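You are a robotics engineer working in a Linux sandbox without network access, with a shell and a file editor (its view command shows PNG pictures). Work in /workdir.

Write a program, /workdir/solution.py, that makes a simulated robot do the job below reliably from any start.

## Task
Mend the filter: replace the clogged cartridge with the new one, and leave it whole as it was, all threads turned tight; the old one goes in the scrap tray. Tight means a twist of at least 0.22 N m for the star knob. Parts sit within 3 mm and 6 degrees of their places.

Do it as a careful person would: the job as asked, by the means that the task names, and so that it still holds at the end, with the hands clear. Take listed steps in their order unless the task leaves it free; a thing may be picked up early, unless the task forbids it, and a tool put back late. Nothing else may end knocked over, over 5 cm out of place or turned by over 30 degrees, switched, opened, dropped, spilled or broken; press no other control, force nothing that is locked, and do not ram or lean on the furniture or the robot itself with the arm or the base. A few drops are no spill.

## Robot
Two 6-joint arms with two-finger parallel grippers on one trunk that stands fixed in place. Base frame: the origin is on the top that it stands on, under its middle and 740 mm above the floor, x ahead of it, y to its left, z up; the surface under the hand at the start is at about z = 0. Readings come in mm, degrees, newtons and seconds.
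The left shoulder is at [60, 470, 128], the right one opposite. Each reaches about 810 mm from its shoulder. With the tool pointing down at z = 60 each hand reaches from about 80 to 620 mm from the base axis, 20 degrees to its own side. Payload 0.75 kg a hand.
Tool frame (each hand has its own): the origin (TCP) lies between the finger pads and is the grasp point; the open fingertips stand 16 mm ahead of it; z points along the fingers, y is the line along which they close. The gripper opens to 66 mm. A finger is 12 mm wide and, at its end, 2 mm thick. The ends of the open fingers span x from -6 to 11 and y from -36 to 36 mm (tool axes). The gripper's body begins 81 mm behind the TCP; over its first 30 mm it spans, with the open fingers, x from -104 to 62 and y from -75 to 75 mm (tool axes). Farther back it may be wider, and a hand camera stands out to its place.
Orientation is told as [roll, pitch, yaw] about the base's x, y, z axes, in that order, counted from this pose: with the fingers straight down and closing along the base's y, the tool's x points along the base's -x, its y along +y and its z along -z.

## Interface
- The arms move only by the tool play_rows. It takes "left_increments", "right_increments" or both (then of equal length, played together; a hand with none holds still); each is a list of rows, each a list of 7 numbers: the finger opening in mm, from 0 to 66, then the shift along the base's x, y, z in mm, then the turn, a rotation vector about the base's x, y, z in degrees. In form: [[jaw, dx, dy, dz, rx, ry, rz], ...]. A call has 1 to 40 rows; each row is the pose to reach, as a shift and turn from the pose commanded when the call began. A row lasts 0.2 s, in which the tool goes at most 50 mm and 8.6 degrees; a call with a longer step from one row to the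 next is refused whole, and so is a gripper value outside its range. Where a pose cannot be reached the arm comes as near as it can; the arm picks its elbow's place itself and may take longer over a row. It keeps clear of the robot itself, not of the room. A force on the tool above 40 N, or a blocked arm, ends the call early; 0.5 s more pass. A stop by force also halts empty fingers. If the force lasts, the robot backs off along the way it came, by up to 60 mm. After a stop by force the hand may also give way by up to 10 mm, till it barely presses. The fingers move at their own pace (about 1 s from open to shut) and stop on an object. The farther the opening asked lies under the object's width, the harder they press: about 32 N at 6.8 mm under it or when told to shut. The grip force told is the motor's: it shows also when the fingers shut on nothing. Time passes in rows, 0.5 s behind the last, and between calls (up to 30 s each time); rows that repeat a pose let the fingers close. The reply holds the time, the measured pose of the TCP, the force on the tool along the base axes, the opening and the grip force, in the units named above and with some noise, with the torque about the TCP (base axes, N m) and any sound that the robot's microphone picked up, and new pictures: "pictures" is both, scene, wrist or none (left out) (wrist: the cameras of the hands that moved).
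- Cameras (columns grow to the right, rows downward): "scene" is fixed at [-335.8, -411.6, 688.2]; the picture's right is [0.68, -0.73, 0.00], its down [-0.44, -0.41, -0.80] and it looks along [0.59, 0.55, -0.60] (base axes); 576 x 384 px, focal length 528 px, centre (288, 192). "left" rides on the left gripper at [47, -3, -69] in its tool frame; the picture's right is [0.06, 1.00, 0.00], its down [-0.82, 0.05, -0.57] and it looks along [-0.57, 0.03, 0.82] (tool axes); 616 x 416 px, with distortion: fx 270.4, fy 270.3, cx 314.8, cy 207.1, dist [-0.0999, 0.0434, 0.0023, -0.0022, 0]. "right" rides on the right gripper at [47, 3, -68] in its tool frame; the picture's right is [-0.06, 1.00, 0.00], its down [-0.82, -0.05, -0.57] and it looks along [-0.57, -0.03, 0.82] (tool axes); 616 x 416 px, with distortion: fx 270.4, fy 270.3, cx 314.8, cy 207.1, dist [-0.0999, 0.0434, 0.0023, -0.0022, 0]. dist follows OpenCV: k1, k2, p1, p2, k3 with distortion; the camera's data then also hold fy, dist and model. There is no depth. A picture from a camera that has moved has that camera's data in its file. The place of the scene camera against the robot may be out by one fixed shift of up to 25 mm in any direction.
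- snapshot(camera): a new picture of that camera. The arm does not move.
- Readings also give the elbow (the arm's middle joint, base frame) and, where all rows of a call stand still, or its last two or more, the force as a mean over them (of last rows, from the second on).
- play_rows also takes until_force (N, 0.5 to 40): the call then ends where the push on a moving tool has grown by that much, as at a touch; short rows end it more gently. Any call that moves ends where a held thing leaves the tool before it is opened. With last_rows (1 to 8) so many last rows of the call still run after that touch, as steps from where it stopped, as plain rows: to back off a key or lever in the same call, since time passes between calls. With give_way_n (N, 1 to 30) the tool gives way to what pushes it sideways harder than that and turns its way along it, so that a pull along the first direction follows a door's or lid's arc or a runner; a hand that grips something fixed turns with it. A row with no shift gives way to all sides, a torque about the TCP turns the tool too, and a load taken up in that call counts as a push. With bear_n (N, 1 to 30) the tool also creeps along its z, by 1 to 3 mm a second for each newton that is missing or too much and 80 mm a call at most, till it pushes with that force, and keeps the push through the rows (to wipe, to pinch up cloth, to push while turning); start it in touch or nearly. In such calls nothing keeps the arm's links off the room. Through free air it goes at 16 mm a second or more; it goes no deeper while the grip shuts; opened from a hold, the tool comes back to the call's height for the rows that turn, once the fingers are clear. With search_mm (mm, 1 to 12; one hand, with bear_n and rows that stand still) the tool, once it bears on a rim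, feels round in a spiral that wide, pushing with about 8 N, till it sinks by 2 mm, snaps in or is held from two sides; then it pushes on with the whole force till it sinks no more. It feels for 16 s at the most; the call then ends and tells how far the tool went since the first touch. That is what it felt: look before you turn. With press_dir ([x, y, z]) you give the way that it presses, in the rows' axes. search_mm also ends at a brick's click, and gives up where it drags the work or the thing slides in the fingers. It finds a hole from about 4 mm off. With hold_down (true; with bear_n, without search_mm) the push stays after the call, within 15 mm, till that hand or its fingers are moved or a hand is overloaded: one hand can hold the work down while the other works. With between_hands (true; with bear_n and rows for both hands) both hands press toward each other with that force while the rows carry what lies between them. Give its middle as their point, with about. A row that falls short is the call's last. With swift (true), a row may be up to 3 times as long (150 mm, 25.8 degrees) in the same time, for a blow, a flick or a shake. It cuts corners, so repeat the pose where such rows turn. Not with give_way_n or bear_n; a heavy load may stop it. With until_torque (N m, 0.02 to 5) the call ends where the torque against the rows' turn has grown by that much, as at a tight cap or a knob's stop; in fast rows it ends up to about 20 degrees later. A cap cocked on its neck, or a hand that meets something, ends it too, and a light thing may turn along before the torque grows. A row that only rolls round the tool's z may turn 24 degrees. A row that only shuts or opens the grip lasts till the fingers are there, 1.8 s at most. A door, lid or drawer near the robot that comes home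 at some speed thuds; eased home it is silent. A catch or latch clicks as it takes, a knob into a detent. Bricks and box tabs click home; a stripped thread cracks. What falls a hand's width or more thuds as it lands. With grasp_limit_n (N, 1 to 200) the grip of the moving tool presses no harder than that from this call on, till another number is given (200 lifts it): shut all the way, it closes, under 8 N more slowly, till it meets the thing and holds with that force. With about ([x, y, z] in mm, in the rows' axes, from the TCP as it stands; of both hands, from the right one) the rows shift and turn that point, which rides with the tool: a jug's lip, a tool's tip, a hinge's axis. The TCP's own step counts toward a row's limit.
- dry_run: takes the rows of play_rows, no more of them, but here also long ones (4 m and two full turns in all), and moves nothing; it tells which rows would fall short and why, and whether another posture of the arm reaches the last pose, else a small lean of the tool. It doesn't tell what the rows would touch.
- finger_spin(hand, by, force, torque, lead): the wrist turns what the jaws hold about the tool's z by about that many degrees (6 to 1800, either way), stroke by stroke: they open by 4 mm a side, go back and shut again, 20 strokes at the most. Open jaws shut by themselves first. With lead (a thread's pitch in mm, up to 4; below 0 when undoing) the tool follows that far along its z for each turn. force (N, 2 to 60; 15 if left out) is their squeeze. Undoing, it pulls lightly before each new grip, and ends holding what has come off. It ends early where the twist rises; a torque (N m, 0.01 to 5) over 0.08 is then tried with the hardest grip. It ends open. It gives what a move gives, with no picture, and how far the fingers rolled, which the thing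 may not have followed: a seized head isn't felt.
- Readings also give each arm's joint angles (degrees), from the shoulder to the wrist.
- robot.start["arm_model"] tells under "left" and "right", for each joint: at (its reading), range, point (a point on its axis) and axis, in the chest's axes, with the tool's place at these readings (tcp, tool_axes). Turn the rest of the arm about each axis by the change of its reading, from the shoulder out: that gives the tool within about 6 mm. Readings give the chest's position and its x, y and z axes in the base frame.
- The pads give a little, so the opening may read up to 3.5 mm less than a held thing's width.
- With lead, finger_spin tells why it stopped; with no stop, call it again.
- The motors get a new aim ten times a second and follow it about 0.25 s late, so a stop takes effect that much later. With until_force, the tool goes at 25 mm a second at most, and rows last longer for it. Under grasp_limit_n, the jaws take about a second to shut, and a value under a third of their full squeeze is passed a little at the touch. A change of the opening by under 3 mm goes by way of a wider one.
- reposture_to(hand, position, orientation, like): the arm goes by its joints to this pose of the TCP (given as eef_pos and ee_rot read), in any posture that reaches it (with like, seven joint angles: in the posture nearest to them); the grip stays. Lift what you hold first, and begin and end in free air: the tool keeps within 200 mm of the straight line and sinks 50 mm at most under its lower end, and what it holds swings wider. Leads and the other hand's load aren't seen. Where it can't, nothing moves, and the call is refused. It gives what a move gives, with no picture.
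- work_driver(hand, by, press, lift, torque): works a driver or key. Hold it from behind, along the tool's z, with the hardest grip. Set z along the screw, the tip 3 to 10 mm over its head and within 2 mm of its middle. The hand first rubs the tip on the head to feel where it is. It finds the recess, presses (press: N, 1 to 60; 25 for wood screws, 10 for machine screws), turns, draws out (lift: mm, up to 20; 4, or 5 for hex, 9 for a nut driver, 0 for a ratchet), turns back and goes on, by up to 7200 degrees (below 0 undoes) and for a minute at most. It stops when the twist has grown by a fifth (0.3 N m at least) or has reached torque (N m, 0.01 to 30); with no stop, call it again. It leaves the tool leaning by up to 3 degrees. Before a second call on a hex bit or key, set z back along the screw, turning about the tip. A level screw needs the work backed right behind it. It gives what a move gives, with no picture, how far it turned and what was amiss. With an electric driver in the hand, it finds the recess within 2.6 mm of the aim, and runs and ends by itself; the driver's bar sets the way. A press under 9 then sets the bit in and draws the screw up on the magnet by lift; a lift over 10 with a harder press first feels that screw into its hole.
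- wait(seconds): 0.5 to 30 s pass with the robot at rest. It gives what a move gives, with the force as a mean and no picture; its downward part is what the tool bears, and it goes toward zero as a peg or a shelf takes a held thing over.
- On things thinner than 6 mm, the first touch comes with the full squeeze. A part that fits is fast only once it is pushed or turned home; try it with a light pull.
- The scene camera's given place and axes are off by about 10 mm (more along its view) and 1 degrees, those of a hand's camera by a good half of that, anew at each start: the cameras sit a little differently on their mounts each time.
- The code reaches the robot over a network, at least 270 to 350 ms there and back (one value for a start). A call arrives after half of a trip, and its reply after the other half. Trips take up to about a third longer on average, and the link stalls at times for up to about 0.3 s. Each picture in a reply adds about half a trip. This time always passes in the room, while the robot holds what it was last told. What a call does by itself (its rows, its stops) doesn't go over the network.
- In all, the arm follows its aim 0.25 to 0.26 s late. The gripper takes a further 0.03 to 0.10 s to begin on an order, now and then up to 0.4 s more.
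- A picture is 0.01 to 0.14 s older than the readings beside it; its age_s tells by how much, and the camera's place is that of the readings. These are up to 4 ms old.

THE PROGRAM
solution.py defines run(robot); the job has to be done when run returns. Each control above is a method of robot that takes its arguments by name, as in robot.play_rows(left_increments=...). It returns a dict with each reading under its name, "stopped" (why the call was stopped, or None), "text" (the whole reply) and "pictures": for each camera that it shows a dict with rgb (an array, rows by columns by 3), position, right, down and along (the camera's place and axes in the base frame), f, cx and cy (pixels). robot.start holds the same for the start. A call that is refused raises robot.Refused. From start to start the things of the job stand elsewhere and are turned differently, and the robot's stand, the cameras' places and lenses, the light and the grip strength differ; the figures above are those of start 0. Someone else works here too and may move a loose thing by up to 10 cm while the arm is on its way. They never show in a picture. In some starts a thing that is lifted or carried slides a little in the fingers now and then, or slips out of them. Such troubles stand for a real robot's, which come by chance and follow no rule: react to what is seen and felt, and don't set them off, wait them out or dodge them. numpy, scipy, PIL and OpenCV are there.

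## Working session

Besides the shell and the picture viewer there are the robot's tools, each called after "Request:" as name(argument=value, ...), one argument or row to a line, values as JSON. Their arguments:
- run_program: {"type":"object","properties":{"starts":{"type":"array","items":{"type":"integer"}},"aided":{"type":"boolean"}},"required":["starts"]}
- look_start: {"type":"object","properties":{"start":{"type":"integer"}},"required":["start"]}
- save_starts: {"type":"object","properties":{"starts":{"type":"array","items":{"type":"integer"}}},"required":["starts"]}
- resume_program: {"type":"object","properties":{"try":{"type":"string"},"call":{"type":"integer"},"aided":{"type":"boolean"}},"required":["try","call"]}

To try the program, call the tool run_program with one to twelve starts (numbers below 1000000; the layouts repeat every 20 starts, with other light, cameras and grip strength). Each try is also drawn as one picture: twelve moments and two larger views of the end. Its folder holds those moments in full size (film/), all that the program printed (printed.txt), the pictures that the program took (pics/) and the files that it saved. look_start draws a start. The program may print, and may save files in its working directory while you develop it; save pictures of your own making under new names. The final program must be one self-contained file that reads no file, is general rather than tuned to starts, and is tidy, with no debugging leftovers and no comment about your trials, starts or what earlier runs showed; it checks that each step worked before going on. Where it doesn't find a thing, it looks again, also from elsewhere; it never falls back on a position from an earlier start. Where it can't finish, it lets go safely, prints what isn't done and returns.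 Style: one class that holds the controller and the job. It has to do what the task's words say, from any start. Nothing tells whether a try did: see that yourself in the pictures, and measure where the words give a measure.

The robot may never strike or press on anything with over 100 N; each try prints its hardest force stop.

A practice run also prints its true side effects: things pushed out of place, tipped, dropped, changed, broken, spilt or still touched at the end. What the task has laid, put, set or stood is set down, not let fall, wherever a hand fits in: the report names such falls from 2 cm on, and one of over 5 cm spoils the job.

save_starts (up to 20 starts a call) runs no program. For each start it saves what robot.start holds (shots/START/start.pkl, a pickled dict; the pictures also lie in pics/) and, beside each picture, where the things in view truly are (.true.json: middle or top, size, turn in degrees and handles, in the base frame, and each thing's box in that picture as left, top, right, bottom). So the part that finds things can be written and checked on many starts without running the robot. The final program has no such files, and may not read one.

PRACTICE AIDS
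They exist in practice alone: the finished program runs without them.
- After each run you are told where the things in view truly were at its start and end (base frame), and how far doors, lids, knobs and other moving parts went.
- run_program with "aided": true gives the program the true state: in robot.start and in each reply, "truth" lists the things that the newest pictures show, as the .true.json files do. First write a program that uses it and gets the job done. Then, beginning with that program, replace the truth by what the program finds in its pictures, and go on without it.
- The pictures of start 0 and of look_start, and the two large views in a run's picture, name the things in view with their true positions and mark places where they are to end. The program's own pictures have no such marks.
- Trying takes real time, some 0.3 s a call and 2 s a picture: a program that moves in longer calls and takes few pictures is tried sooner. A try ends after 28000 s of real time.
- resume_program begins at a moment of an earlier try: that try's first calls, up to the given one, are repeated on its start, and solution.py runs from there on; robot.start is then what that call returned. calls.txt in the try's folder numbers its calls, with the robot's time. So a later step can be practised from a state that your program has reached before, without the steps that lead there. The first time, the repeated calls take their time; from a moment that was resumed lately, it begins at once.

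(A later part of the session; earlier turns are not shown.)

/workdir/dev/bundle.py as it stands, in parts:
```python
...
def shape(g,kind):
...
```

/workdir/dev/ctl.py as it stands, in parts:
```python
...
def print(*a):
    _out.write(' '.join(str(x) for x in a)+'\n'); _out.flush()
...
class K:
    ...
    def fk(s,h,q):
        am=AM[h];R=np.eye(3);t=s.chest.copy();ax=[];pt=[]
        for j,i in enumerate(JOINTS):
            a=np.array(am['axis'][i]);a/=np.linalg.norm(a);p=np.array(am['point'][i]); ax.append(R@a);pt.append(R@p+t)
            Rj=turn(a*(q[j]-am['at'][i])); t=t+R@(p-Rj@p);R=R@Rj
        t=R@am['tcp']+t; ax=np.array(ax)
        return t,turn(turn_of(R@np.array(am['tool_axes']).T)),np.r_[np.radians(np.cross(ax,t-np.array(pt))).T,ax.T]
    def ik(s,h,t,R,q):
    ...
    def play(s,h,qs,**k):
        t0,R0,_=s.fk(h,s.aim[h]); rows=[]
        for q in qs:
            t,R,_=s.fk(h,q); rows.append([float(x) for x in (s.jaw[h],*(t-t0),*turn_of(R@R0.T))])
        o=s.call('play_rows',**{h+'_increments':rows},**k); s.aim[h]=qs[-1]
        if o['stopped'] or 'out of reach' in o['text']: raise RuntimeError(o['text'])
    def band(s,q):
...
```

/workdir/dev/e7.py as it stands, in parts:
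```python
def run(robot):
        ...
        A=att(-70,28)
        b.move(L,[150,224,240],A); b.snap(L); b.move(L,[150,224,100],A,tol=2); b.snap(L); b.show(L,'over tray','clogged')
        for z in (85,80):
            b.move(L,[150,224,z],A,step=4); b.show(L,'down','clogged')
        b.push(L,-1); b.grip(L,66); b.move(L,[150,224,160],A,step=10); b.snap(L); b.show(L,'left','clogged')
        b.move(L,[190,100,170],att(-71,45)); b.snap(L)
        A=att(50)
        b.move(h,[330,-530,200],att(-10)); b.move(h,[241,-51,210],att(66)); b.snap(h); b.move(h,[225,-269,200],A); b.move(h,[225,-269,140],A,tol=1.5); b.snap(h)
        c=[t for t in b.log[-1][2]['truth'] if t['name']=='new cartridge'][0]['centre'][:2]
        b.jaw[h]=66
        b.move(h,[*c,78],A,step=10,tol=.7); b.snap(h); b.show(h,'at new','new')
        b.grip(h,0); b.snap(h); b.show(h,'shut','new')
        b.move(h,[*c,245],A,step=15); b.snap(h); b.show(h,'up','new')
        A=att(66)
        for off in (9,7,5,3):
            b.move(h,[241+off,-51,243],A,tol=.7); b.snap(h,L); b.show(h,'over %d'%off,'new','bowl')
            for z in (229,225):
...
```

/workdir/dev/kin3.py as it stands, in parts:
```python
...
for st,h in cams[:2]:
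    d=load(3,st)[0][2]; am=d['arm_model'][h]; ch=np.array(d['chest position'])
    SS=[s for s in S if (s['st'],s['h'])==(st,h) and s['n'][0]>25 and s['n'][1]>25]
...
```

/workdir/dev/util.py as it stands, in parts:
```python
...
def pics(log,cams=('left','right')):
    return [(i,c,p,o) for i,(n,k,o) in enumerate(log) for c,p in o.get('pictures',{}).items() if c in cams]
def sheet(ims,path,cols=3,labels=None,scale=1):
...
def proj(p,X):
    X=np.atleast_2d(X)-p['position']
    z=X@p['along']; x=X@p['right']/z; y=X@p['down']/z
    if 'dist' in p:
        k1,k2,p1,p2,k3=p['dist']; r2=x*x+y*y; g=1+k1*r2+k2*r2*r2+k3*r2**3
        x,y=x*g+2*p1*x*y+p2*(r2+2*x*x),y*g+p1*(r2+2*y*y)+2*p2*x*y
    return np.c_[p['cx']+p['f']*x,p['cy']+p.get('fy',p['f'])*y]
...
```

View /tmp/a.png

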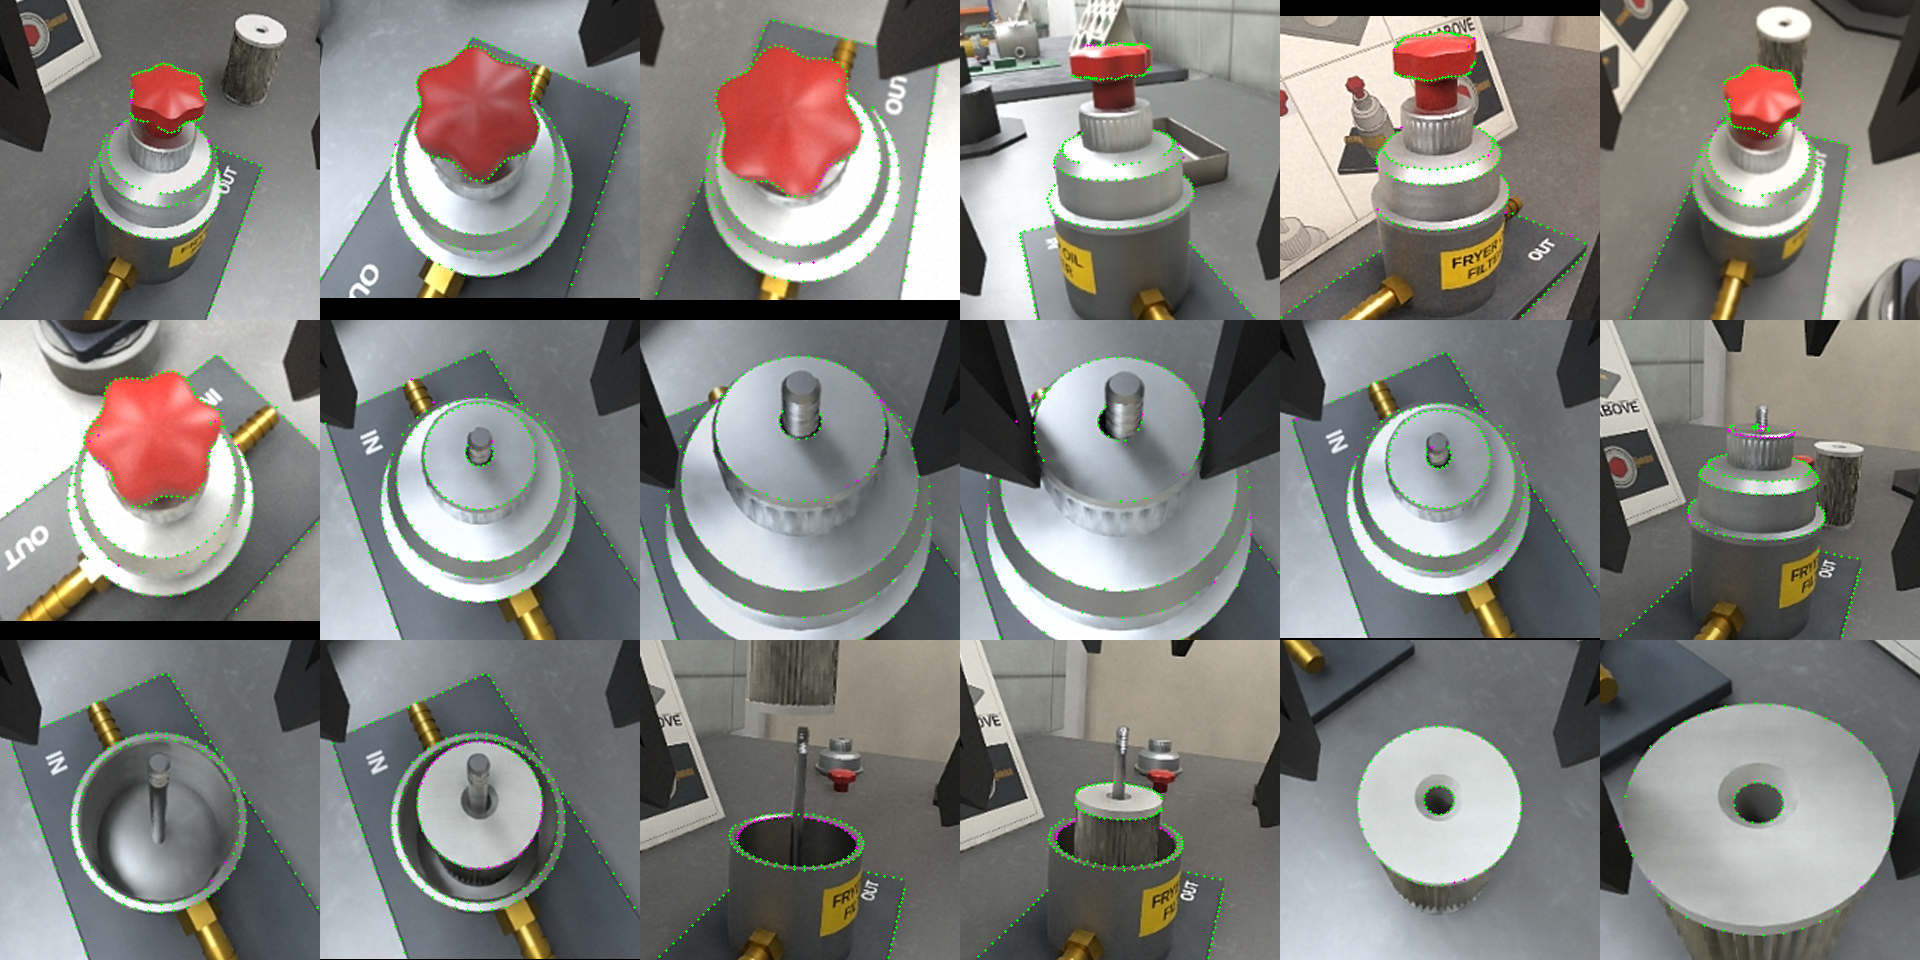

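```bash
cd /workdir/dev && df -h /workdir | tail -1 && cat > main.py <<'EOF'
"""Replaces the clogged cartridge of the oil filter with the new one.

Things are found by fitting their outlines to the edges in a picture. Each arm first learns
its own joint errors from views of the filter, and is then steered by its joints, with their
friction allowed for. Poses are 4 x 4 matrices in the base frame, in mm; angles are degrees.
"""
from types import SimpleNamespace

import cv2
import numpy as np
from numpy.linalg import inv, norm
from scipy import ndimage
from scipy.optimize import least_squares
from scipy.spatial.transform import Rotation


def frame(shift=(0, 0, 0), turn=(0, 0, 0)):
    pose = np.eye(4)
    pose[:3, :3] = cv2.Rodrigues(np.radians(np.array(turn, float)))[0]
    pose[:3, 3] = shift
    return pose


def up(height):
    return frame((0, 0, height))


def spin(angle):
    return frame(turn=(0, 0, angle))


def tip(angle):
    return frame(turn=(0, angle, 0))


def at_height(pose, height):
    return up(height - pose[2, 3]) @ pose


def turn_of(pose):
    return Rotation.from_matrix(pose[:3, :3]).as_rotvec(degrees=True)


def bearing(vector):
    return np.degrees(np.arctan2(vector[1], vector[0]))


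def apart(pose, other):
    return norm(pose[:2, 3] - other[:2, 3])


def moved(pose, points):
    return points @ pose[:3, :3].T + pose[:3, 3]


def ring(radius, count=48, lobe=0):
    angle = np.arange(count) * 2 * np.pi / count
    return (radius + lobe * np.cos(6 * angle))[:, None] * np.c_[np.cos(angle), np.sin(angle)]


def oblong(length, width):
    corners = np.array([[1, -1], [1, 1], [-1, 1], [-1, -1], [1, -1]]) * [length / 2, width / 2]
    return np.vstack([np.linspace(a, b, int(norm(b - a) / 7), endpoint=False)
                      for a, b in zip(corners, corners[1:])])


def grid(count, step):
    line = (np.arange(count) - (count - 1) / 2) * step
    return np.stack(np.meshgrid(line, line, 0, indexing="ij"), -1).reshape(-1, 3)


# How the inside of an outline looks beside its outside.
LIGHT, DARK, RED, EITHER = range(4)

# Things have their origin in the middle of their foot.
#   walls: (section, bottom, top, look), the upright walls and flat rings that show as outlines
#   solids: (radius, bottom, top), the cylinders that hide what is behind them
#   width, grip: the width between the fingers and the height of the TCP in a grasp
#   seat, catch: the foot's height in the filter, and where the part is stopped if it misses the rod
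BOWL = SimpleNamespace(
    name="filter", seat=0, symmetry=180, solids=[(41, 13, 60), (37, 60, 80)],
    walls=[(oblong(130, 220), 5, 12.4, DARK), (ring(42.6), 84.4, 84.4, LIGHT), (ring(39.4), 84.4, 84.4, DARK)])
NEW = SimpleNamespace(
    name="new cartridge", height=90, width=54, grip=81, seat=22, catch=156, symmetry=0, solids=[(25, 1, 84)],
    walls=[(ring(27, 64), 85, 90, LIGHT), (ring(5.2, 16), 86.9, 86.9, DARK), (ring(26.6, 32), 0, 84, EITHER)])
OLD = SimpleNamespace(**{
    **vars(NEW), "name": "clogged cartridge", "grip": 84,
    "walls": [(ring(27, 64), 85, 90, RED), (ring(5.2, 16), 86.9, 86.9, DARK), (ring(26.6, 32), 0, 84, DARK)]})
COVER = SimpleNamespace(
    name="cover", height=65, width=40, grip=67, seat=77, catch=113.5, symmetry=0,
    solids=[(43.3, 8, 11), (36, 0, 35), (31, 35, 41), (18, 41, 63)],
    walls=[(ring(4.9, 16), 65, 65, DARK), (ring(19), 64.7, 64.7, LIGHT), (ring(32), 42, 42, EITHER),
           (ring(36.9), 36, 36, EITHER), (ring(44), 12, 12, LIGHT)])
KNOB = SimpleNamespace(
    name="knob", height=30, width=38, grip=27, seat=142, catch=156, symmetry=60,
    solids=[(11, 0, 17), (17, 17, 29)], walls=[(ring(19.7, 72, lobe=1.9), 17.7, 28.6, RED)])
TRAY = SimpleNamespace(name="tray", floor=4, symmetry=180, solids=[], walls=[(oblong(170, 140), 2, 35, DARK)])

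# Edges of a finger in the tool's frame, with y counted from its pad: outer, end and inner.
FINGER = np.array([[[15.65, -20.74, -23.9], [7.03, -1.7, 19.0]],
                   [[5.1, -0.33, 20.1], [-1.09, -0.27, 20.26]],
                   [[-3.98, -0.29, 15.36], [-28.81, -7.25, -53.24]]])
FINGERTIP = 20
JOINTS = [0, 1, 3, 4, 5, 6]
DOWN = tip(180)
OPEN = 66
CLEAR = 168
THREAD = 8
STROKE = 240
TIGHT = 0.5

# How far a fit may shift (x, y, z) and turn (about x, y, z) a thing from where it is expected.
STANDING = np.array([10, 10, 3, 0.5, 0.5, 10])
HELD = np.array([5, 2, 5, 1, 8, 3])


class FilterRepair:
    def __init__(self, robot):
        self.robot = robot
        self.now = robot.start
        self.arms = [self.describe_arm("left", 1), self.describe_arm("right", -1)]
        self.where = {}
        self.fitted = [OLD, COVER, KNOB]
        self.tight_height = KNOB.seat

    # ---------------------------------------------------------------- kinematics

    def describe_arm(self, name, side):
        model = self.now["arm_model"][name]
        chest, tool, mount = frame(self.now["chest position"]), frame(model["tcp"]), frame((47.1, -2.8 * side, -68.8))
        tool[:3, :3] = Rotation.from_matrix(np.transpose(model["tool_axes"])).as_matrix()
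        axes, points, at, limits = (np.array(model[key])[JOINTS] for key in ("axis", "point", "at", "range"))
        return SimpleNamespace(
            name=name, side=side, axes=axes / norm(axes, axis=1)[:, None], points=moved(chest, points), at=at,
            limits=limits, tool=chest @ tool, base=at_height(frame(moved(chest, points[0])), 0),
            mount=mount @ spin(-3.43 * side) @ tip(-35.12) @ spin(90),
            errors=np.zeros(13), aim=None, jaw=OPEN, held=None, hold=None, room=None)

    @staticmethod
    def chain(arm, joints):
        """The tool's pose at these joint angles, and its Jacobian."""
        pose, axes, points = np.eye(4), [], []
        for axis, point, angle in zip(arm.axes, arm.points, joints - arm.at):
            axes.append(pose[:3, :3] @ axis)
            points.append(moved(pose, point))
            pose = pose @ frame(point, axis * angle) @ frame(-point)
        pose = pose @ arm.tool
        return pose, np.c_[np.radians(np.cross(axes, pose[:3, 3] - np.array(points))), axes].T

    def solve(self, arm, goal, joints):
        """The joint angles near these that put the tool at the goal, or None."""
        for _ in range(30):
            pose, jacobian = self.chain(arm, joints)
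            change = np.linalg.solve(jacobian, np.r_[goal[:3, 3] - pose[:3, 3], turn_of(goal @ inv(pose))])
            joints = joints + change / max(1, norm(change) / 25)
            if norm(change) < 1e-3:
                return joints
        return None

    def joints(self, arm):
        told = frame(self.now[f"{arm.name}_eef_pos"])
        told[:3, :3] = Rotation.from_euler("xyz", self.now[f"{arm.name}_ee_rot"], degrees=True).as_matrix()
        return self.solve(arm, told @ DOWN, np.array(self.now[f"{arm.name}_joint angles"])[JOINTS])

    def corrected(self, arm, joints, errors):
        """The true poses of tool and camera, given the errors of joints (6), height (1) and mount (6)."""
        tool = up(errors[6]) @ self.chain(arm, joints + errors[:6])[0]
        return tool, tool @ arm.mount @ frame(errors[7:10], errors[10:])

    def pose(self, arm):
        return self.corrected(arm, self.joints(arm), arm.errors)[0]

    def joints_for(self, arm, goal, near, margin=1):
        """The readings at which the tool is truly at the goal, or None if that is out of reach."""
        joints = self.solve(arm, up(-arm.errors[6]) @ goal, near + arm.errors[:6])
        if joints is None:
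            return None
        joints = joints - arm.errors[:6]
        return joints if np.all((joints > arm.limits[:, 0] + margin) & (joints < arm.limits[:, 1] - margin)) else None

    def easy(self, arm, goal):
        """Whether the arm gets there with its elbow bent and the gripper clear of the trunk."""
        near = np.array([-arm.side * bearing(goal[:2, 3] - arm.base[:2, 3]), 0, 80, 0, 90, 0])
        joints = self.joints_for(arm, goal, near, margin=3)
        body = moved(goal, np.c_[oblong(166, 150) - [21, 0], np.full(88, -95)])
        return joints is not None and joints[2] > 25 and norm(body[:, :2], axis=1).min() > 20

    @staticmethod
    def facing(arm, place):
        """An upright frame at this place, with its x pointing away from the arm's base."""
        return frame(place[:3, 3]) @ spin(bearing(place[:2, 3] - arm.base[:2, 3]))

    def upright(self, arm, place, grasp):
        """An upright pose at this place for a thing that the tool holds in this grasp."""
        for angle in (0, 25, -25, 50, -50, 75, -75, 100, -100):
            pose = self.facing(arm, place) @ spin(angle - bearing(grasp[:2, 1]) + 90)
            if self.easy(arm, pose @ grasp):
                return pose
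        raise RuntimeError(f"the {arm.name} hand cannot reach {place[:3, 3].round()}")

    # ---------------------------------------------------------------- motion

    def settle(self, arm):
        """Aims the motors at where the arm is, so that their aim is known."""
        arm.aim = self.joints(arm)
        self.now = self.robot.reposture_to(
            hand=arm.name, position=self.now[f"{arm.name}_eef_pos"], orientation=self.now[f"{arm.name}_ee_rot"],
            like=self.now[f"{arm.name}_joint angles"])

    def send(self, arm, steps, aim, **options):
        rows = [[float(value) for value in (arm.jaw, *step)] for step in steps]
        reply = self.now = self.robot.play_rows(**{f"{arm.name}_increments": rows}, **options)
        arm.aim = aim
        if reply["stopped"] or "out of reach" in reply["text"]:
            self.settle(arm)
            if not (options and "torque" in str(reply["stopped"])):
                raise RuntimeError(f"the {arm.name} arm was stopped: {reply['stopped'] or 'out of reach'}")

    def play(self, arm, aims):
        start = self.chain(arm, arm.aim)[0]
        poses = [self.chain(arm, aim)[0] for aim in aims]
        self.send(arm, [(*(pose - start)[:3, 3], *turn_of(pose @ inv(start))) for pose in poses], aims[-1])

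    @staticmethod
    def slack(joints):
        """The least and the most by which sag and friction leave each joint off its aim."""
        upper, fore, hand = np.sin(np.radians(np.cumsum(joints[[1, 2, 4]]))) * [306, 300, 60]
        return (np.array([-0.12, 0.1, 0, -0.22, -0.28, -0.15]),
                np.array([0.12, 0.0042 * (upper + fore + hand), 0.4 + 0.0025 * (fore + hand), 0.22, 0.28, 0.15]))

    def go(self, arm, goal, pace=30, trim=False):
        """Moves in a straight line, at most pace mm a row, leading each joint by its friction."""
        start, joints = self.pose(arm), self.joints(arm)
        shift, turn = (goal - start)[:3, 3], turn_of(inv(start) @ goal)
        count = int(np.ceil(1.6 * max(norm(shift) / pace, norm(turn) / 6.5))) + 1
        lag = first_lag = joints - arm.aim
        aims = []
        for share in (1 - np.cos(np.linspace(0, np.pi, count + 1)[1:])) / 2:
            ahead = self.joints_for(arm, frame(share * shift) @ start @ frame(turn=share * turn), joints)
            if ahead is None:
                raise RuntimeError(f"the {arm.name} hand cannot reach {goal[:3, 3].round()}")
            least, most = self.slack(ahead)
            if trim:
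                least, most = np.minimum(least, first_lag), np.maximum(most, first_lag)
            lag, joints = np.clip(lag - 3 * (ahead - joints), least, most), ahead
            aims.append(joints - lag)
        aims.append(aims[-1])
        for first in range(0, len(aims), 40):
            self.play(arm, aims[first:first + 40])

    def nudge(self, arm, goal):
        """Makes a small level shift with the wrist's joints, which stick the least."""
        joints, change = self.joints(arm), np.zeros(6)
        change[3:5] = np.linalg.solve(self.chain(arm, joints)[1][:2, 3:5], (goal - self.pose(arm))[:2, 3])
        lag, (least, most) = joints - arm.aim, self.slack(joints)
        lag = np.clip(lag - 1.5 * change, np.minimum(0.6 * least, lag), np.maximum(0.6 * most, lag))
        self.play(arm, [joints + change - lag] * 2)

    def align(self, arm, goal, within=1.0):
        for _ in range(6):
            pose = self.pose(arm)
            if abs(pose[2, 3] - goal[2, 3]) > 2.2 or apart(pose, goal) > 3 or norm(turn_of(inv(pose) @ goal)) > 2.5:
                self.go(arm, goal, pace=8, trim=True)
            elif apart(pose, goal) > within:
                self.nudge(arm, goal)
            else:
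                return

    def travel(self, arm, goal):
        """Goes up, across above the filter's height, and down."""
        start = self.pose(arm)
        height = max(goal[2, 3], CLEAR + (norm(arm.hold[:3, 3]) if arm.held else FINGERTIP + 15))
        if apart(start, goal) > 40:
            if start[2, 3] < height - 5:
                self.go(arm, at_height(start, min(height, 250)), pace=20)
            if goal[2, 3] < height - 5:
                self.go(arm, at_height(goal, height))
        self.go(arm, goal)

    def roll(self, arm, angle, **options):
        """Turns the last joint alone, anticlockwise as seen from above."""
        axis = self.chain(arm, arm.aim)[1][3:, 5]
        angle *= np.sign(axis[2])
        shares = np.linspace(0, 1, int(abs(angle) / 22) + 2)[1:]
        self.send(arm, [(0, 0, 0, *axis * angle * share) for share in shares], arm.aim + np.eye(6)[5] * angle, **options)

    def ease(self, arm):
        """Stops pushing on whatever the tool touches."""
        joints = self.joints(arm)
        aim = joints - np.mean(self.slack(joints), axis=0)
        self.play(arm, [(arm.aim + aim) / 2, aim])

    def set_jaws(self, arm, opening):
        arm.jaw = opening
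        self.play(arm, [arm.aim])

    def rest(self, arm):
        self.travel(arm, arm.base @ frame((220, 0, 290)) @ DOWN)

    # ---------------------------------------------------------------- pictures

    @staticmethod
    def view_of(picture, camera):
        rgb = cv2.GaussianBlur(picture["rgb"].astype(np.float32), (0, 0), 0.7)
        clear = np.zeros(rgb.shape[:2], np.uint8)
        clear[3:-3, 3:-3] = 1
        return SimpleNamespace(
            camera=camera, focal=np.array([picture["f"], picture.get("fy", picture["f"])]),
            centre=np.array([picture["cx"], picture["cy"]]), dist=picture.get("dist", np.zeros(5)),
            grey=rgb.mean(2), red=rgb[..., 0] - rgb[..., 1:].max(2), clear=clear)

    def scene_view(self):
        picture = self.robot.snapshot(camera="scene")["pictures"]["scene"]
        camera = frame(picture["position"])
        camera[:3, :3] = np.transpose([picture[key] for key in ("right", "down", "along")])
        return self.view_of(picture, camera)

    def hand_view(self, arm, past_load=False):
        """A picture from the hand, with the fingers blanked out, and what they hold if asked."""
        tool, camera = self.corrected(arm, self.joints(arm), arm.errors)
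        view = self.view_of(self.robot.snapshot(camera=arm.name)["pictures"][arm.name], camera)
        finger = np.vstack([FINGER.reshape(-1, 3), [[-29, -90, -53], [14, -60, -22]]])
        finger[:, 1] -= self.now[f"{arm.name}_gripper_width"] / 2
        blanks = [self.project(view, moved(tool, finger * [1, side, 1])).astype(np.int32) for side in (1, -1)]
        if past_load and arm.held:
            load = np.array([(*point, z) for section, *ends, _ in arm.held.walls for point in section for z in ends])
            blanks.append(cv2.convexHull(self.project(view, moved(tool @ arm.hold, load)).astype(np.int32)))
        for blank in blanks:
            cv2.fillPoly(view.clear, [blank], 0)
            cv2.polylines(view.clear, [blank], True, 0, 9)
        return view

    @staticmethod
    def project(view, points):
        x, y, depth = np.moveaxis(moved(inv(view.camera), points), -1, 0)
        x, y = np.clip([x, y] / np.maximum(depth, 1), -2, 2)
        k1, k2, p1, p2, k3 = view.dist
        r2 = x * x + y * y
        gain = 1 + r2 * (k1 + r2 * (k2 + r2 * k3)) + 2 * (p1 * y + p2 * x)
        return np.stack([x * gain + p2 * r2, y * gain + p1 * r2], -1) * view.focal + view.centre

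    @staticmethod
    def sample(image, pixels):
        column, row = np.moveaxis(np.rint(pixels).astype(int), -1, 0)
        return image[np.clip(row, 0, image.shape[0] - 1), np.clip(column, 0, image.shape[1] - 1)]

    @staticmethod
    def outline(thing, eye):
        """The edges that show from the eye, as rows of point (3), direction (3) and look."""
        if hasattr(thing, "edges"):
            return thing.edges
        edges = []
        for section, bottom, top, look in thing.walls:
            along = np.roll(section, -1, 0) - section
            middle = section + along / 2
            near = ((eye[:2] - middle) * along[:, ::-1]) @ [1, -1] > 0
            found = [(*point, z, *way, 0) for z, end_shows in ((bottom, eye[2] < bottom), (top, eye[2] > top))
                     for point, way in zip(middle[near != end_shows], along[near != end_shows])]
            found += [(*point, z, 0, 0, 1) for point in section[near != np.roll(near, 1)]
                      for z in np.arange(bottom + 8, top - 8, 5)]
            points, ways = np.hsplit(np.reshape(found, (-1, 6)), 2)
            outward = (np.cross(ways, points - eye) * (points - [0, 0, (bottom + top) / 2])).sum(1)
            edges.append(np.c_[points, ways * np.sign(outward)[:, None], np.full(len(found), look)])
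        edges = np.vstack(edges)
        for radius, bottom, top in thing.solids:
            flat, ray = edges[:, :2], eye - edges[:, :3]
            enter, leave = np.sort((np.array([[bottom], [top]]) - edges[:, 2]) / ray[:, 2], axis=0)
            nearest = np.clip(-(flat * ray[:, :2]).sum(1) / (ray[:, :2] ** 2).sum(1), np.maximum(enter, 0), leave)
            edges = edges[(leave <= 0) | (norm(flat + nearest[:, None] * ray[:, :2], axis=1) > radius)]
        return edges

    def expect(self, view, thing, pose):
        """The thing's edge points, their looks, their pixels and their outward normals in the picture."""
        edges = self.outline(thing, (inv(pose) @ view.camera)[:3, 3])
        pixels = self.project(view, moved(pose, edges[:, :3]))
        ways = self.project(view, moved(pose, edges[:, :3] + edges[:, 3:6] / 1000)) - pixels
        return edges[:, :3], edges[:, 6], pixels, ways[:, ::-1] * [1, -1] / (norm(ways, axis=1)[:, None] + 1e-12)

    @staticmethod
    def slopes(view, blur):
        """The ways in which grey and red fall off, as complex numbers that near 1 in size on a plain edge."""
        fields = []
        for image, faint in ((view.grey, 2), (view.red, 3)):
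            down, right = np.gradient(cv2.GaussianBlur(image, (0, 0), blur))
            fields.append(-(right + 1j * down) / (np.hypot(right, down) + faint / blur ** 0.5) * view.clear)
        return np.dstack([*fields, view.clear])

    def agreement(self, slopes, looks, pixels, normals):
        """How well the picture bears out these edges, from about 0 to 1."""
        grey, red, clear = np.moveaxis(self.sample(slopes, pixels), -1, 0)
        fall = np.where(looks == RED, red, grey) * (normals @ [1, -1j]) * np.where(looks == DARK, -1, 1)
        support = np.where(looks == EITHER, np.abs(fall.real), fall.real) - np.abs(fall.imag)
        return support.sum(-1) / np.sqrt(clear.real.sum(-1) * len(looks) + 1)

    def match(self, view, thing, pose, reach):
        """Pairs the thing's edge points with the edges in the picture within reach pixels of them."""
        points, looks, pixels, normals = self.expect(view, thing, pose)
        steps = np.arange(-reach - 1, reach + 1.1, 0.5)
        lines = np.moveaxis(pixels[:, None] + normals[:, None] * steps[:, None], -1, 0)[::-1]
        grey, red = (ndimage.map_coordinates(image, lines, order=1, mode="nearest") for image in (view.grey, view.red))
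        looks = looks[:, None]
        profile = np.select([looks == RED, looks == DARK], [red / 2, -grey], grey)
        fall = profile[:, :-2] - profile[:, 2:]
        fall = np.where(looks == EITHER, np.abs(fall), fall)
        before, here, after, steps = fall[:, :-2], fall[:, 1:-1], fall[:, 2:], steps[2:-2]
        merit = here * ((here >= before) & (here >= after) & (here > 2)) / (1 + 2 * (steps / reach) ** 2)
        offsets = steps + 0.25 * (before - after) / np.minimum(before - 2 * here + after, -1e-6)
        targets = pixels + normals * np.take_along_axis(offsets, merit.argmax(1)[:, None], 1)
        hit = (merit.max(1) > 0) & (self.sample(view.clear, targets) > 0)
        return points[hit], targets[hit], normals[hit]

    def fit(self, view, thing, guess, leeway=STANDING, reaches=(8, 5, 3, 2), pivot=0):
        """Draws a guess onto the picture's edges; gives the agreement and the pose."""
        def posed(change):
            return guess @ up(pivot) @ frame(*np.split(change * leeway, 2)) @ up(-pivot)

        def misses(change):
            return ((self.project(view, moved(posed(change), points)) - targets) * normals).sum(1)

        best = np.zeros(6)
        for reach in reaches:
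            points, targets, normals = self.match(view, thing, posed(best), reach)
            for _ in range(4):
                miss = misses(best)
                slope = np.array([misses(best + step) - miss for step in np.eye(6) / 1000]) * 1000
                weighted = slope / (1 + (4 * miss / reach) ** 2) * (2 / reach) ** 2
                best -= np.linalg.solve(weighted @ slope.T + np.eye(6), weighted @ miss + best)
        return self.agreement(self.slopes(view, 0.8), *self.expect(view, thing, posed(best))[1:]), posed(best)

    def search(self, view, thing, around, reach):
        """The best fit of a thing that stands within reach of a place, at that place's height."""
        step = 4 if thing.symmetry == 180 else 2.5
        slopes = self.slopes(view, max(0.8, 0.5 * step * view.focal[0] / norm((view.camera - around)[:3, 3])))
        tile, leads = grid(20, step), []
        for middle in grid(int(np.ceil(reach / (10 * step))), 20 * step):
            for angle in range(0, thing.symmetry or 1, 10):
                pose = frame(around[:3, 3] + middle) @ spin(angle)
                points, looks, pixels, normals = (part[::2] for part in self.expect(view, thing, pose))
                if not self.sample(view.clear, pixels).any():
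                    break
                scores = self.agreement(slopes, looks, self.project(view, moved(pose, points) + tile[:, None]), normals)
                leads.append((scores.max(), frame(tile[scores.argmax()]) @ pose))
        leads.sort(key=lambda lead: -lead[0])
        return max((self.fit(view, thing, pose, reaches=(4, 3, 2)) for _, pose in leads[:8]),
                   key=lambda found: found[0], default=(0, around))

    @staticmethod
    def stacked(*parts):
        """The filter with these parts on it, as one thing."""
        parts = (BOWL, *parts)
        return SimpleNamespace(
            name=BOWL.name, symmetry=BOWL.symmetry,
            walls=[(section, bottom + part.seat, top + part.seat, look)
                   for part in parts for section, bottom, top, look in part.walls],
            solids=[(radius, bottom + part.seat, top + part.seat)
                    for part in parts for radius, bottom, top in part.solids])

    # ---------------------------------------------------------------- calibration

    def calibrate_mount(self, arm):
        """Learns where the camera sits on the hand from its view of the open fingers."""
        edges = np.array([(*(a + (b - a) * share), *(b - a), DARK) for a, b in FINGER
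                          for share in np.linspace(0.08, 0.92, 4 + int(norm(b - a) / 4))])
        edges[:, 1] -= self.now[f"{arm.name}_gripper_width"] / 2
        fingers = SimpleNamespace(edges=np.vstack([edges, edges * [1, -1, 1, -1, 1, -1, 1]]))
        view = self.view_of(self.robot.snapshot(camera=arm.name)["pictures"][arm.name], arm.mount)
        guesses = [frame(arm.mount[:3, :3] @ (shift + [0, 0, depth])) for shift in grid(2, 5) for depth in (-8, 0, 8)]
        score, pose = max((self.fit(view, fingers, guess, np.array([6, 4, 6, 0.4, 0.4, 0.4]), (20, 12, 6, 3, 2), -69)
                           for guess in guesses), key=lambda found: found[0])
        if score < 0.4:
            raise RuntimeError(f"the {arm.name} camera does not show the fingers")
        arm.mount = inv(pose) @ arm.mount
EOF
cat > t1.py <<'EOF'
from main import *
import pickle,time,sys
from util import sheet
np.set_printoptions(precision=1,suppress=True,linewidth=200)
T=pickle.load(open('truth.pkl','rb')); V,MX=pickle.load(open('fing.pkl','rb'))
class Mock:
    def __init__(s,d): s.start=d; s.cur=d
    def snapshot(s,camera): return s.cur
if __name__=='__main__':
  for s in range(int(sys.argv[1]),20,2):
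    d=pickle.load(open(f'../shots/{s}/start.pkl','rb')); j=FilterRepair(Mock(d)); v=j.scene_view(); out=[]
    for th,nm in((j.stacked(COVER,KNOB),'oil filter bowl'),(NEW,'new cartridge'),(TRAY,'scrap tray')):
        t=time.time(); sc,p=j.search(v,th,frame((200,0,0)),400)
        out.append('%.2f %s %4.0f %.0fs'%(sc,(p[:2,3]-T[s].get(nm,{'centre':[0,0]})['centre'][:2]).round(),bearing(p[:,0]),time.time()-t))
    for a in j.arms:
        m=a.mount; j.calibrate_mount(a); e=inv(m)@a.mount; out.append(str(np.r_[e[:3,3],turn_of(e)]-MX[(s,a.name)]))
    print(s,' | '.join(out),flush=True)
EOF
export OMP_NUM_THREADS=1 OPENBLAS_NUM_THREADS=1; python t1.py 0 > /tmp/o0 & python t1.py 1 > /tmp/o1; wait; sort -n /tmp/o0 /tmp/o1
```

```text
/dev/vda        252G  2.0G   80G   3% /
0 0.50 [ 7. 18.]   -0 15s | 0.67 [ 4. 18.]    6 1s | 0.48 [-324. -178.]   90 4s | [ 0.   0.5 -0.6  0.1 -0.   0. ] | [ 0.  -0.2  0.6  0.1 -0.   0. ]
1 0.56 [-5. -7.]    1 15s | 0.66 [ 3. -6.]    1 1s | 0.45 [-3.  2.]  127 4s | [ 0.   0.5 -0.6  0.1 -0.   0. ] | [-0.1 -0.5  0.7 -0.1  0.  -0. ]
2 0.49 [22. 16.]   -1 14s | 0.75 [24. 24.]   -1 1s | 0.67 [30. 25.]   93 4s | [ 0.   0.5 -0.5  0.1 -0.   0. ] | [ 0.2 -0.6  0.7 -0.1 -0.1  0. ]
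3 0.49 [ 4. 10.]    3 14s | 0.65 [ 6. 13.]   -4 1s | 0.32 [  83. -602.]   29 4s | [-0.1  0.4 -0.5 -0.   0.1 -0. ] | [ 0.  -0.1  0.4  0.2  0.   0. ]
4 0.44 [-35.   2.] -180 14s | 0.62 [-43.  10.]   -1 1s | 0.40 [ 559. -318.]    1 4s | [-0.3  0.4 -0.7  0.   0.1 -0. ] | [-0.  -0.5  0.5 -0.1  0.1  0. ]
5 0.55 [15. 13.]   -1 14s | 0.68 [11. 12.]    1 1s | 0.46 [17.  0.]   61 4s | [ 0.2  0.2 -0.3 -0.1 -0.1  0.1] | [-0.3 -0.6  0.7 -0.1  0.2  0. ]
6 0.43 [ 16. -37.]   -1 15s | 0.65 [ 18. -48.]    8 1s | 0.40 [-437. -128.]   -1 4s | [ 0.1  0.5 -0.5  0.  -0.1  0. ] | [-0.2 -0.6  0.8 -0.1  0.1 -0. ]
7 0.35 [-12. -12.]    0 14s | 0.64 [ -9. -12.]   -3 1s | 0.54 [ 63. 221.]   96 4s | [ 0.4  0.6 -0.5  0.2 -0.3  0. ] | [-0.  -0.3  0.8  0.1  0.  -0. ]
8 0.56 [ 9. 18.]    0 15s | 0.70 [ 7. 19.]    5 1s | 0.41 [-13.  -7.]   86 4s | [-0.5  0.4 -0.6 -0.   0.3 -0. ] | [ 0.1 -0.4  0.6  0.  -0.1  0. ]
9 0.40 [  9. -16.]    1 15s | 0.65 [ 17. -22.]   -4 1s | 0.41 [ -5. -13.]  130 4s | [-0.5 -0.3 -0.1 -0.4  0.3 -0.1] | [-0.  -0.4  0.7  0.   0.  -0. ]
10 0.53 [-25.  20.]    1 15s | 0.75 [-20.  17.]   -0 1s | 0.49 [-431. -348.]   91 4s | [ 0.3  0.3 -0.3 -0.  -0.2  0. ] | [ 0.2 -0.3  0.8  0.1 -0.1 -0. ]
11 0.52 [27. 16.]    2 14s | 0.62 [32. 22.]   11 1s | 0.43 [-468. -289.]   92 4s | [ 0.1  0.3 -0.5 -0.  -0.  -0. ] | [ 0.1 -0.3  0.6  0.1 -0.   0. ]
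12 0.31 [25.  6.] -180 14s | 0.35 [24. 11.]    3 1s | 0.41 [32. -5.]  100 4s | [ 0.1  0.4 -0.3  0.  -0.1 -0. ] | [ 0.3 -0.7  0.9 -0.1 -0.2 -0. ]
13 0.53 [  7. -26.]   -0 14s | 0.64 [ 19. -20.]    4 1s | 0.39 [ 261. -542.]    9 4s | [-0.3  0.3 -0.6 -0.1  0.1 -0. ] | [-0.3 -0.6  0.7 -0.1  0.2  0. ]
14 0.52 [142.  98.]  179 14s | 0.70 [-22.   6.]    0 1s | 0.46 [563. 185.]   90 4s | [-0.3  0.4 -0.6  0.   0.2  0. ] | [-0.2 -0.7  0.7 -0.1  0.1 -0. ]
15 0.49 [5. 6.]  179 14s | 0.73 [5. 8.]    3 1s | 0.58 [4. 7.]   88 4s | [ 0.3  0.7 -0.8  0.2 -0.2  0.1] | [ 0.2 -0.4  0.4 -0.  -0.1  0. ]
16 0.52 [-4. 27.]    1 15s | 0.68 [ 1. 22.]   -1 1s | 0.38 [-7. 25.]  128 4s | [-0.2  0.3 -0.3  0.   0.1  0. ] | [-0.1 -0.6  0.8 -0.1  0.1  0. ]
17 0.53 [ -2. -26.]   -0 14s | 0.70 [ -4. -25.]    6 1s | 0.51 [-16. -45.]   96 4s | [-0.1  0.3 -0.7 -0.   0.1  0.1] | [-0.  -0.6  0.6 -0.1  0.  -0. ]
18 0.49 [-19.  19.]    0 14s | 0.66 [-12.  20.]   -4 1s | 0.40 [-19.  25.]   78 4s | [ 0.5  0.5 -0.5  0.1 -0.3 -0. ] | [-0.2 -0.4  0.7  0.1  0.1  0. ]
19 0.52 [ 0. 16.]    1 15s | 0.63 [ 4. 16.]   -1 1s | 0.48 [-2. 21.]   90 4s | [-0.2  0.2 -0.3 -0.1  0.1  0. ] | [-0.3 -0.6  0.9 -0.1  0.2 -0. ]
```

```bash
cd /workdir/dev && cat > t2.py <<'EOF'
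from t1 import *
from util import load,pics
off={0:(7,18),1:(-5,-7),2:(22,16),3:(4,10),4:(-35,2),5:(15,13),6:(16,-37),7:(-12,-12),8:(9,18),9:(9,-16),10:(-25,20),11:(27,16),12:(25,6),13:(7,-26),14:(-18,-2),15:(5,6),16:(-4,27),17:(-2,-26),18:(-19,19),19:(0,16)}
T[4]['scrap tray']=dict(centre=[70,-190],yaw=120);T[7]['scrap tray']=dict(centre=[78,233],yaw=96);T[14]['scrap tray']=dict(centre=[55,-181],yaw=90)
def trayguess(s): t=T[s]['scrap tray']; return frame([*(np.array(t['centre'][:2])+off[s]),0])@spin(t['yaw'])
if __name__=='__main__':
  ims=[]
  for s in range(20):
    d=pickle.load(open(f'../shots/{s}/start.pkl','rb')); j=FilterRepair(Mock(d)); v=j.scene_view()
    u=j.project(v,trayguess(s)[:3,3]+[0,0,18]).astype(int); im=np.pad(d['pictures']['scene']['rgb'],((60,60),(60,60),(0,0)))
    ims.append(im[u[1]:u[1]+120,u[0]:u[0]+120])
  sheet(ims,'/tmp/a.png',7,list(range(20)),2.2)
EOF
python t2.py
```

```text
(no output)
```

View /tmp/a.png

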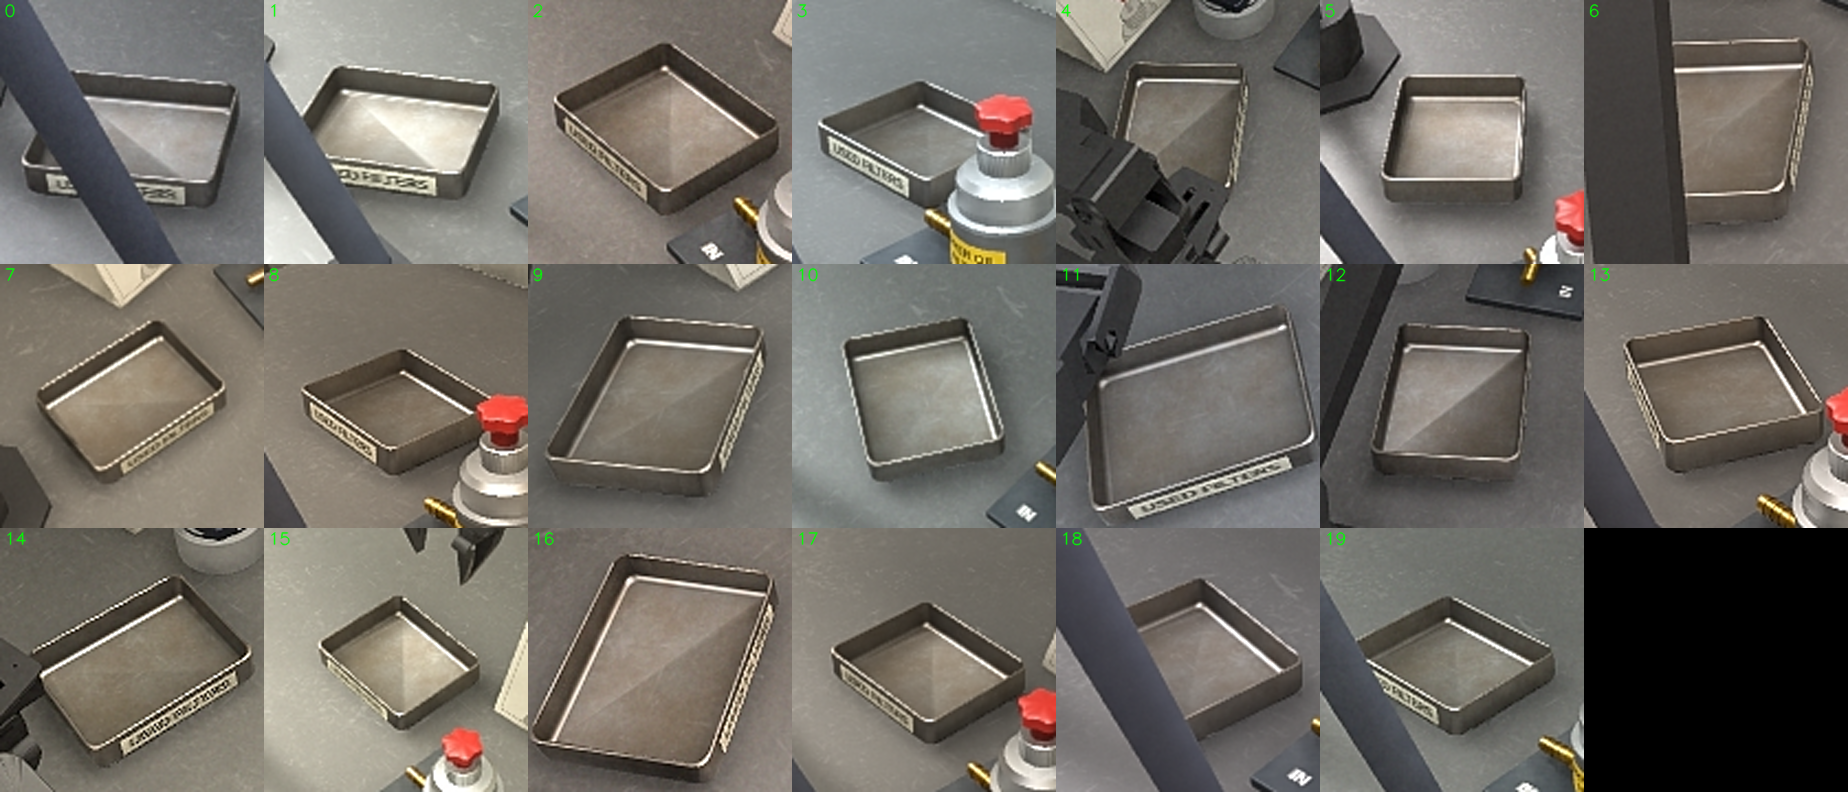

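```bash
cd /workdir/dev && cat > ed.py <<'EOF'
def sub(*pairs,path='/workdir/dev/main.py'):
    s=open(path).read()
    for a,b in zip(pairs[::2],pairs[1::2]):
        assert s.count(a)==1,(s.count(a),a)
        s=s.replace(a,b)
    open(path,'w').write(s)
def method(name,text,path='/workdir/dev/main.py'):
    import re
    s=open(path).read()
    m=re.search(r'(    @staticmethod\n)?    def %s\(.*?\n(?=\n    (def |@|# ---)|\n\n\S|\Z)'%name,s,re.S); assert m,name
    open(path,'w').write(s[:m.start()]+text.lstrip('\n')+s[m.end()+(0 if text else 1):])
EOF
python - <<'EOF'
from ed import *
sub('''# How the inside of an outline looks beside its outside.
LIGHT, DARK, RED, EITHER = range(4)''','''# How the inside of an outline looks beside its outside; GLINT is a thin bright line.
LIGHT, DARK, EITHER, RED, GLINT = range(5)''',
'walls=[(oblong(170, 140), 2, 35, DARK)])','walls=[(oblong(172, 142), 35, 35, GLINT)])',
'''        clear = np.zeros(rgb.shape[:2], np.uint8)
''','''        grey, red = rgb.mean(2), (rgb[..., 0] - rgb[..., 1:].max(2)) / 2
        glint = cv2.morphologyEx(grey, cv2.MORPH_TOPHAT, np.ones((5, 5), np.uint8))
        clear = np.zeros(grey.shape, np.uint8)
''',
'grey=rgb.mean(2), red=rgb[..., 0] - rgb[..., 1:].max(2), clear=clear)','layers=np.dstack([grey, -grey, grey, red, glint]), clear=clear)',
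'''def sample(image, pixels):''','def sample(image, pixels, *layer):',
'return image[np.clip(row, 0, image.shape[0] - 1), np.clip(column, 0, image.shape[1] - 1)]','return image[(np.clip(row, 0, image.shape[0] - 1), np.clip(column, 0, image.shape[1] - 1), *layer)]',
'''        return edges[:, :3], edges[:, 6], pixels, ways[:, ::-1] * [1, -1] / (norm(ways, axis=1)[:, None] + 1e-12)''',
'''        normals = ways[:, ::-1] * [1, -1] / (norm(ways, axis=1)[:, None] + 1e-12)
        return edges[:, :3], edges[:, 6].astype(int), pixels, normals''',
'''        lines = np.moveaxis(pixels[:, None] + normals[:, None] * steps[:, None], -1, 0)[::-1]
        grey, red = (ndimage.map_coordinates(image, lines, order=1, mode="nearest") for image in (view.grey, view.red))
        looks = looks[:, None]
        profile = np.select([looks == RED, looks == DARK], [red / 2, -grey], grey)
''','''        columns, rows = np.moveaxis(pixels[:, None] + normals[:, None] * steps[:, None], -1, 0)
        looks = looks[:, None]
        profile = ndimage.map_coordinates(view.layers, np.broadcast_arrays(rows, columns, looks), order=1, mode="nearest")
''',
'''                points, looks, pixels, normals = (part[::2] for part in self.expect(view, thing, pose))
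''','''                points, looks, pixels, normals = (each[::len(each) // 60 + 1] for each in self.expect(view, thing, pose))
''','self.agreement(self.slopes(view, 0.8),','self.agreement(view, self.slopes(view, 0.8),','self.agreement(slopes, looks, self.project(view, moved(pose, points) + tile[:, None]), normals)','self.agreement(view, slopes, looks, self.project(view, moved(pose, points) + tile[:, None]), normals)')
method('slopes','''
    @staticmethod
    def slopes(view, blur):
        """The ways in which the layers fall off, as complex numbers that near 1 in size on a plain edge."""
        down, right = np.gradient(cv2.GaussianBlur(view.layers, (0, 0), blur), axis=(0, 1))
        return -(right + 1j * down) / (np.hypot(right, down) + 1.5 / blur) * view.clear[..., None]
''')
method('agreement','''
    def agreement(self, view, slopes, looks, pixels, normals):
        """How well the picture bears out these edges, from about 0 to 1."""
        fall = self.sample(slopes, pixels, looks) * (normals @ [1, -1j])
        support = np.where(looks == EITHER, np.abs(fall.real), fall.real) - np.abs(fall.imag)
        return support.sum(-1) / np.sqrt((fall != 0).sum(-1) * len(looks) + 1)
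'''.replace('self, view, slopes','self, slopes'))
sub('self.agreement(view, self.slopes','self.agreement(self.slopes','self.agreement(view, slopes','self.agreement(slopes')
EOF
cat > t3.py <<'EOF'
from t2 import *
for s in range(int(sys.argv[1]),20,2):
    d=pickle.load(open(f'../shots/{s}/start.pkl','rb')); j=FilterRepair(Mock(d)); out=[]
    T[14]['oil filter bowl']=dict(centre=[160,100])
    for th,nm,r,z in((j.stacked(COVER,KNOB),'oil filter bowl',70,170),(NEW,'new cartridge',40,90),(TRAY,'scrap tray',125,35)):
        v=j.scene_view()
        t=time.time(); sc,p=j.search(v,th,frame((200,0,0)),400); c=np.array(T[s][nm]['centre'][:2])+off[s]; t=time.time()-t
        cv2.fillPoly(v.clear,[cv2.convexHull(j.project(v,np.array([(*(q+c),zz) for q in ring(r) for zz in(0,z)])).astype(np.int32))],0)
        s2,p2=j.search(v,th,frame((200,0,0)),400)
        out.append('%.2f %-12s false %.2f %.0fs'%(sc,(p[:2,3]-c).round(),s2,t))
    print(s,' | '.join(out),flush=True)
EOF
export OMP_NUM_THREADS=1 OPENBLAS_NUM_THREADS=1; python t3.py 0 > /tmp/o0 & python t3.py 1 > /tmp/o1; wait; sort -n /tmp/o0 /tmp/o1
```

```text
0 0.50 [0. 0.]      false 0.25 9s | 0.68 [-3. -0.]    false 0.17 1s | 0.18 [ 300. -396.] false 0.18 3s
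1 0.56 [0. 0.]      false 0.36 9s | 0.67 [8. 1.]      false 0.24 1s | 0.14 [-278.  105.] false 0.14 3s
2 0.49 [ 0. -0.]    false 0.30 8s | 0.76 [2. 8.]      false 0.21 1s | 0.14 [-279.   39.] false 0.17 3s
3 0.50 [0. 0.]      false 0.36 9s | 0.66 [2. 3.]      false 0.29 1s | 0.12 [-18. -43.]  false 0.13 3s
4 0.45 [ 0. -0.]    false 0.31 9s | 0.63 [-8.  8.]    false 0.18 1s | 0.16 [-218.   87.] false 0.16 3s
5 0.56 [0. 0.]      false 0.37 8s | 0.69 [-4. -1.]    false 0.19 1s | 0.31 [ 1. -2.]    false 0.32 3s
6 0.43 [ 0. -0.]    false 0.33 9s | 0.66 [  2. -11.]  false 0.21 1s | 0.33 [ 7. 15.]    false 0.15 3s
7 0.35 [-0.  0.]    false 0.23 9s | 0.65 [3. 0.]      false 0.22 1s | 0.23 [-27.  -2.]  false 0.12 3s
8 0.57 [ 0. -0.]    false 0.35 8s | 0.71 [-2.  1.]    false 0.21 1s | 0.18 [ 113. -446.] false 0.18 3s
9 0.40 [ 0. -0.]    false 0.17 9s | 0.65 [ 8. -8.]    false 0.22 1s | 0.37 [-43.  -9.]  false 0.19 3s
10 0.53 [-0.  0.]    false 0.32 8s | 0.75 [ 5. -3.]    false 0.23 1s | 0.34 [-19. -20.]  false 0.18 3s
11 0.52 [ 0. -1.]    false 0.37 8s | 0.63 [5. 6.]      false 0.20 1s | 0.29 [-11.   3.]  false 0.25 3s
12 0.31 [-0.  1.]    false 0.29 8s | 0.35 [-1.  5.]    false 0.23 1s | 0.25 [1. 0.]      false 0.19 3s
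13 0.53 [-0.  0.]    false 0.30 8s | 0.65 [12.  6.]    false 0.29 1s | 0.29 [-31.  -2.]  false 0.27 3s
14 0.53 [0. 0.]      false 0.34 8s | 0.71 [-4.  8.]    false 0.24 1s | 0.16 [ 37. -15.]  false 0.12 3s
15 0.50 [-0.  0.]    false 0.36 8s | 0.74 [-0.  2.]    false 0.23 1s | 0.13 [-403.   92.] false 0.17 3s
16 0.52 [-0.  1.]    false 0.34 8s | 0.69 [ 5. -5.]    false 0.15 1s | 0.26 [-30.   3.]  false 0.21 3s
17 0.53 [-0. -0.]    false 0.36 8s | 0.71 [-2.  1.]    false 0.21 1s | 0.23 [-340.  105.] false 0.23 3s
18 0.49 [-0. -0.]    false 0.32 8s | 0.67 [7. 1.]      false 0.15 1s | 0.21 [ 412. -510.] false 0.21 3s
19 0.52 [0. 0.]      false 0.35 8s | 0.64 [ 4. -0.]    false 0.25 1s | 0.26 [ -2. -40.]  false 0.22 3s
```

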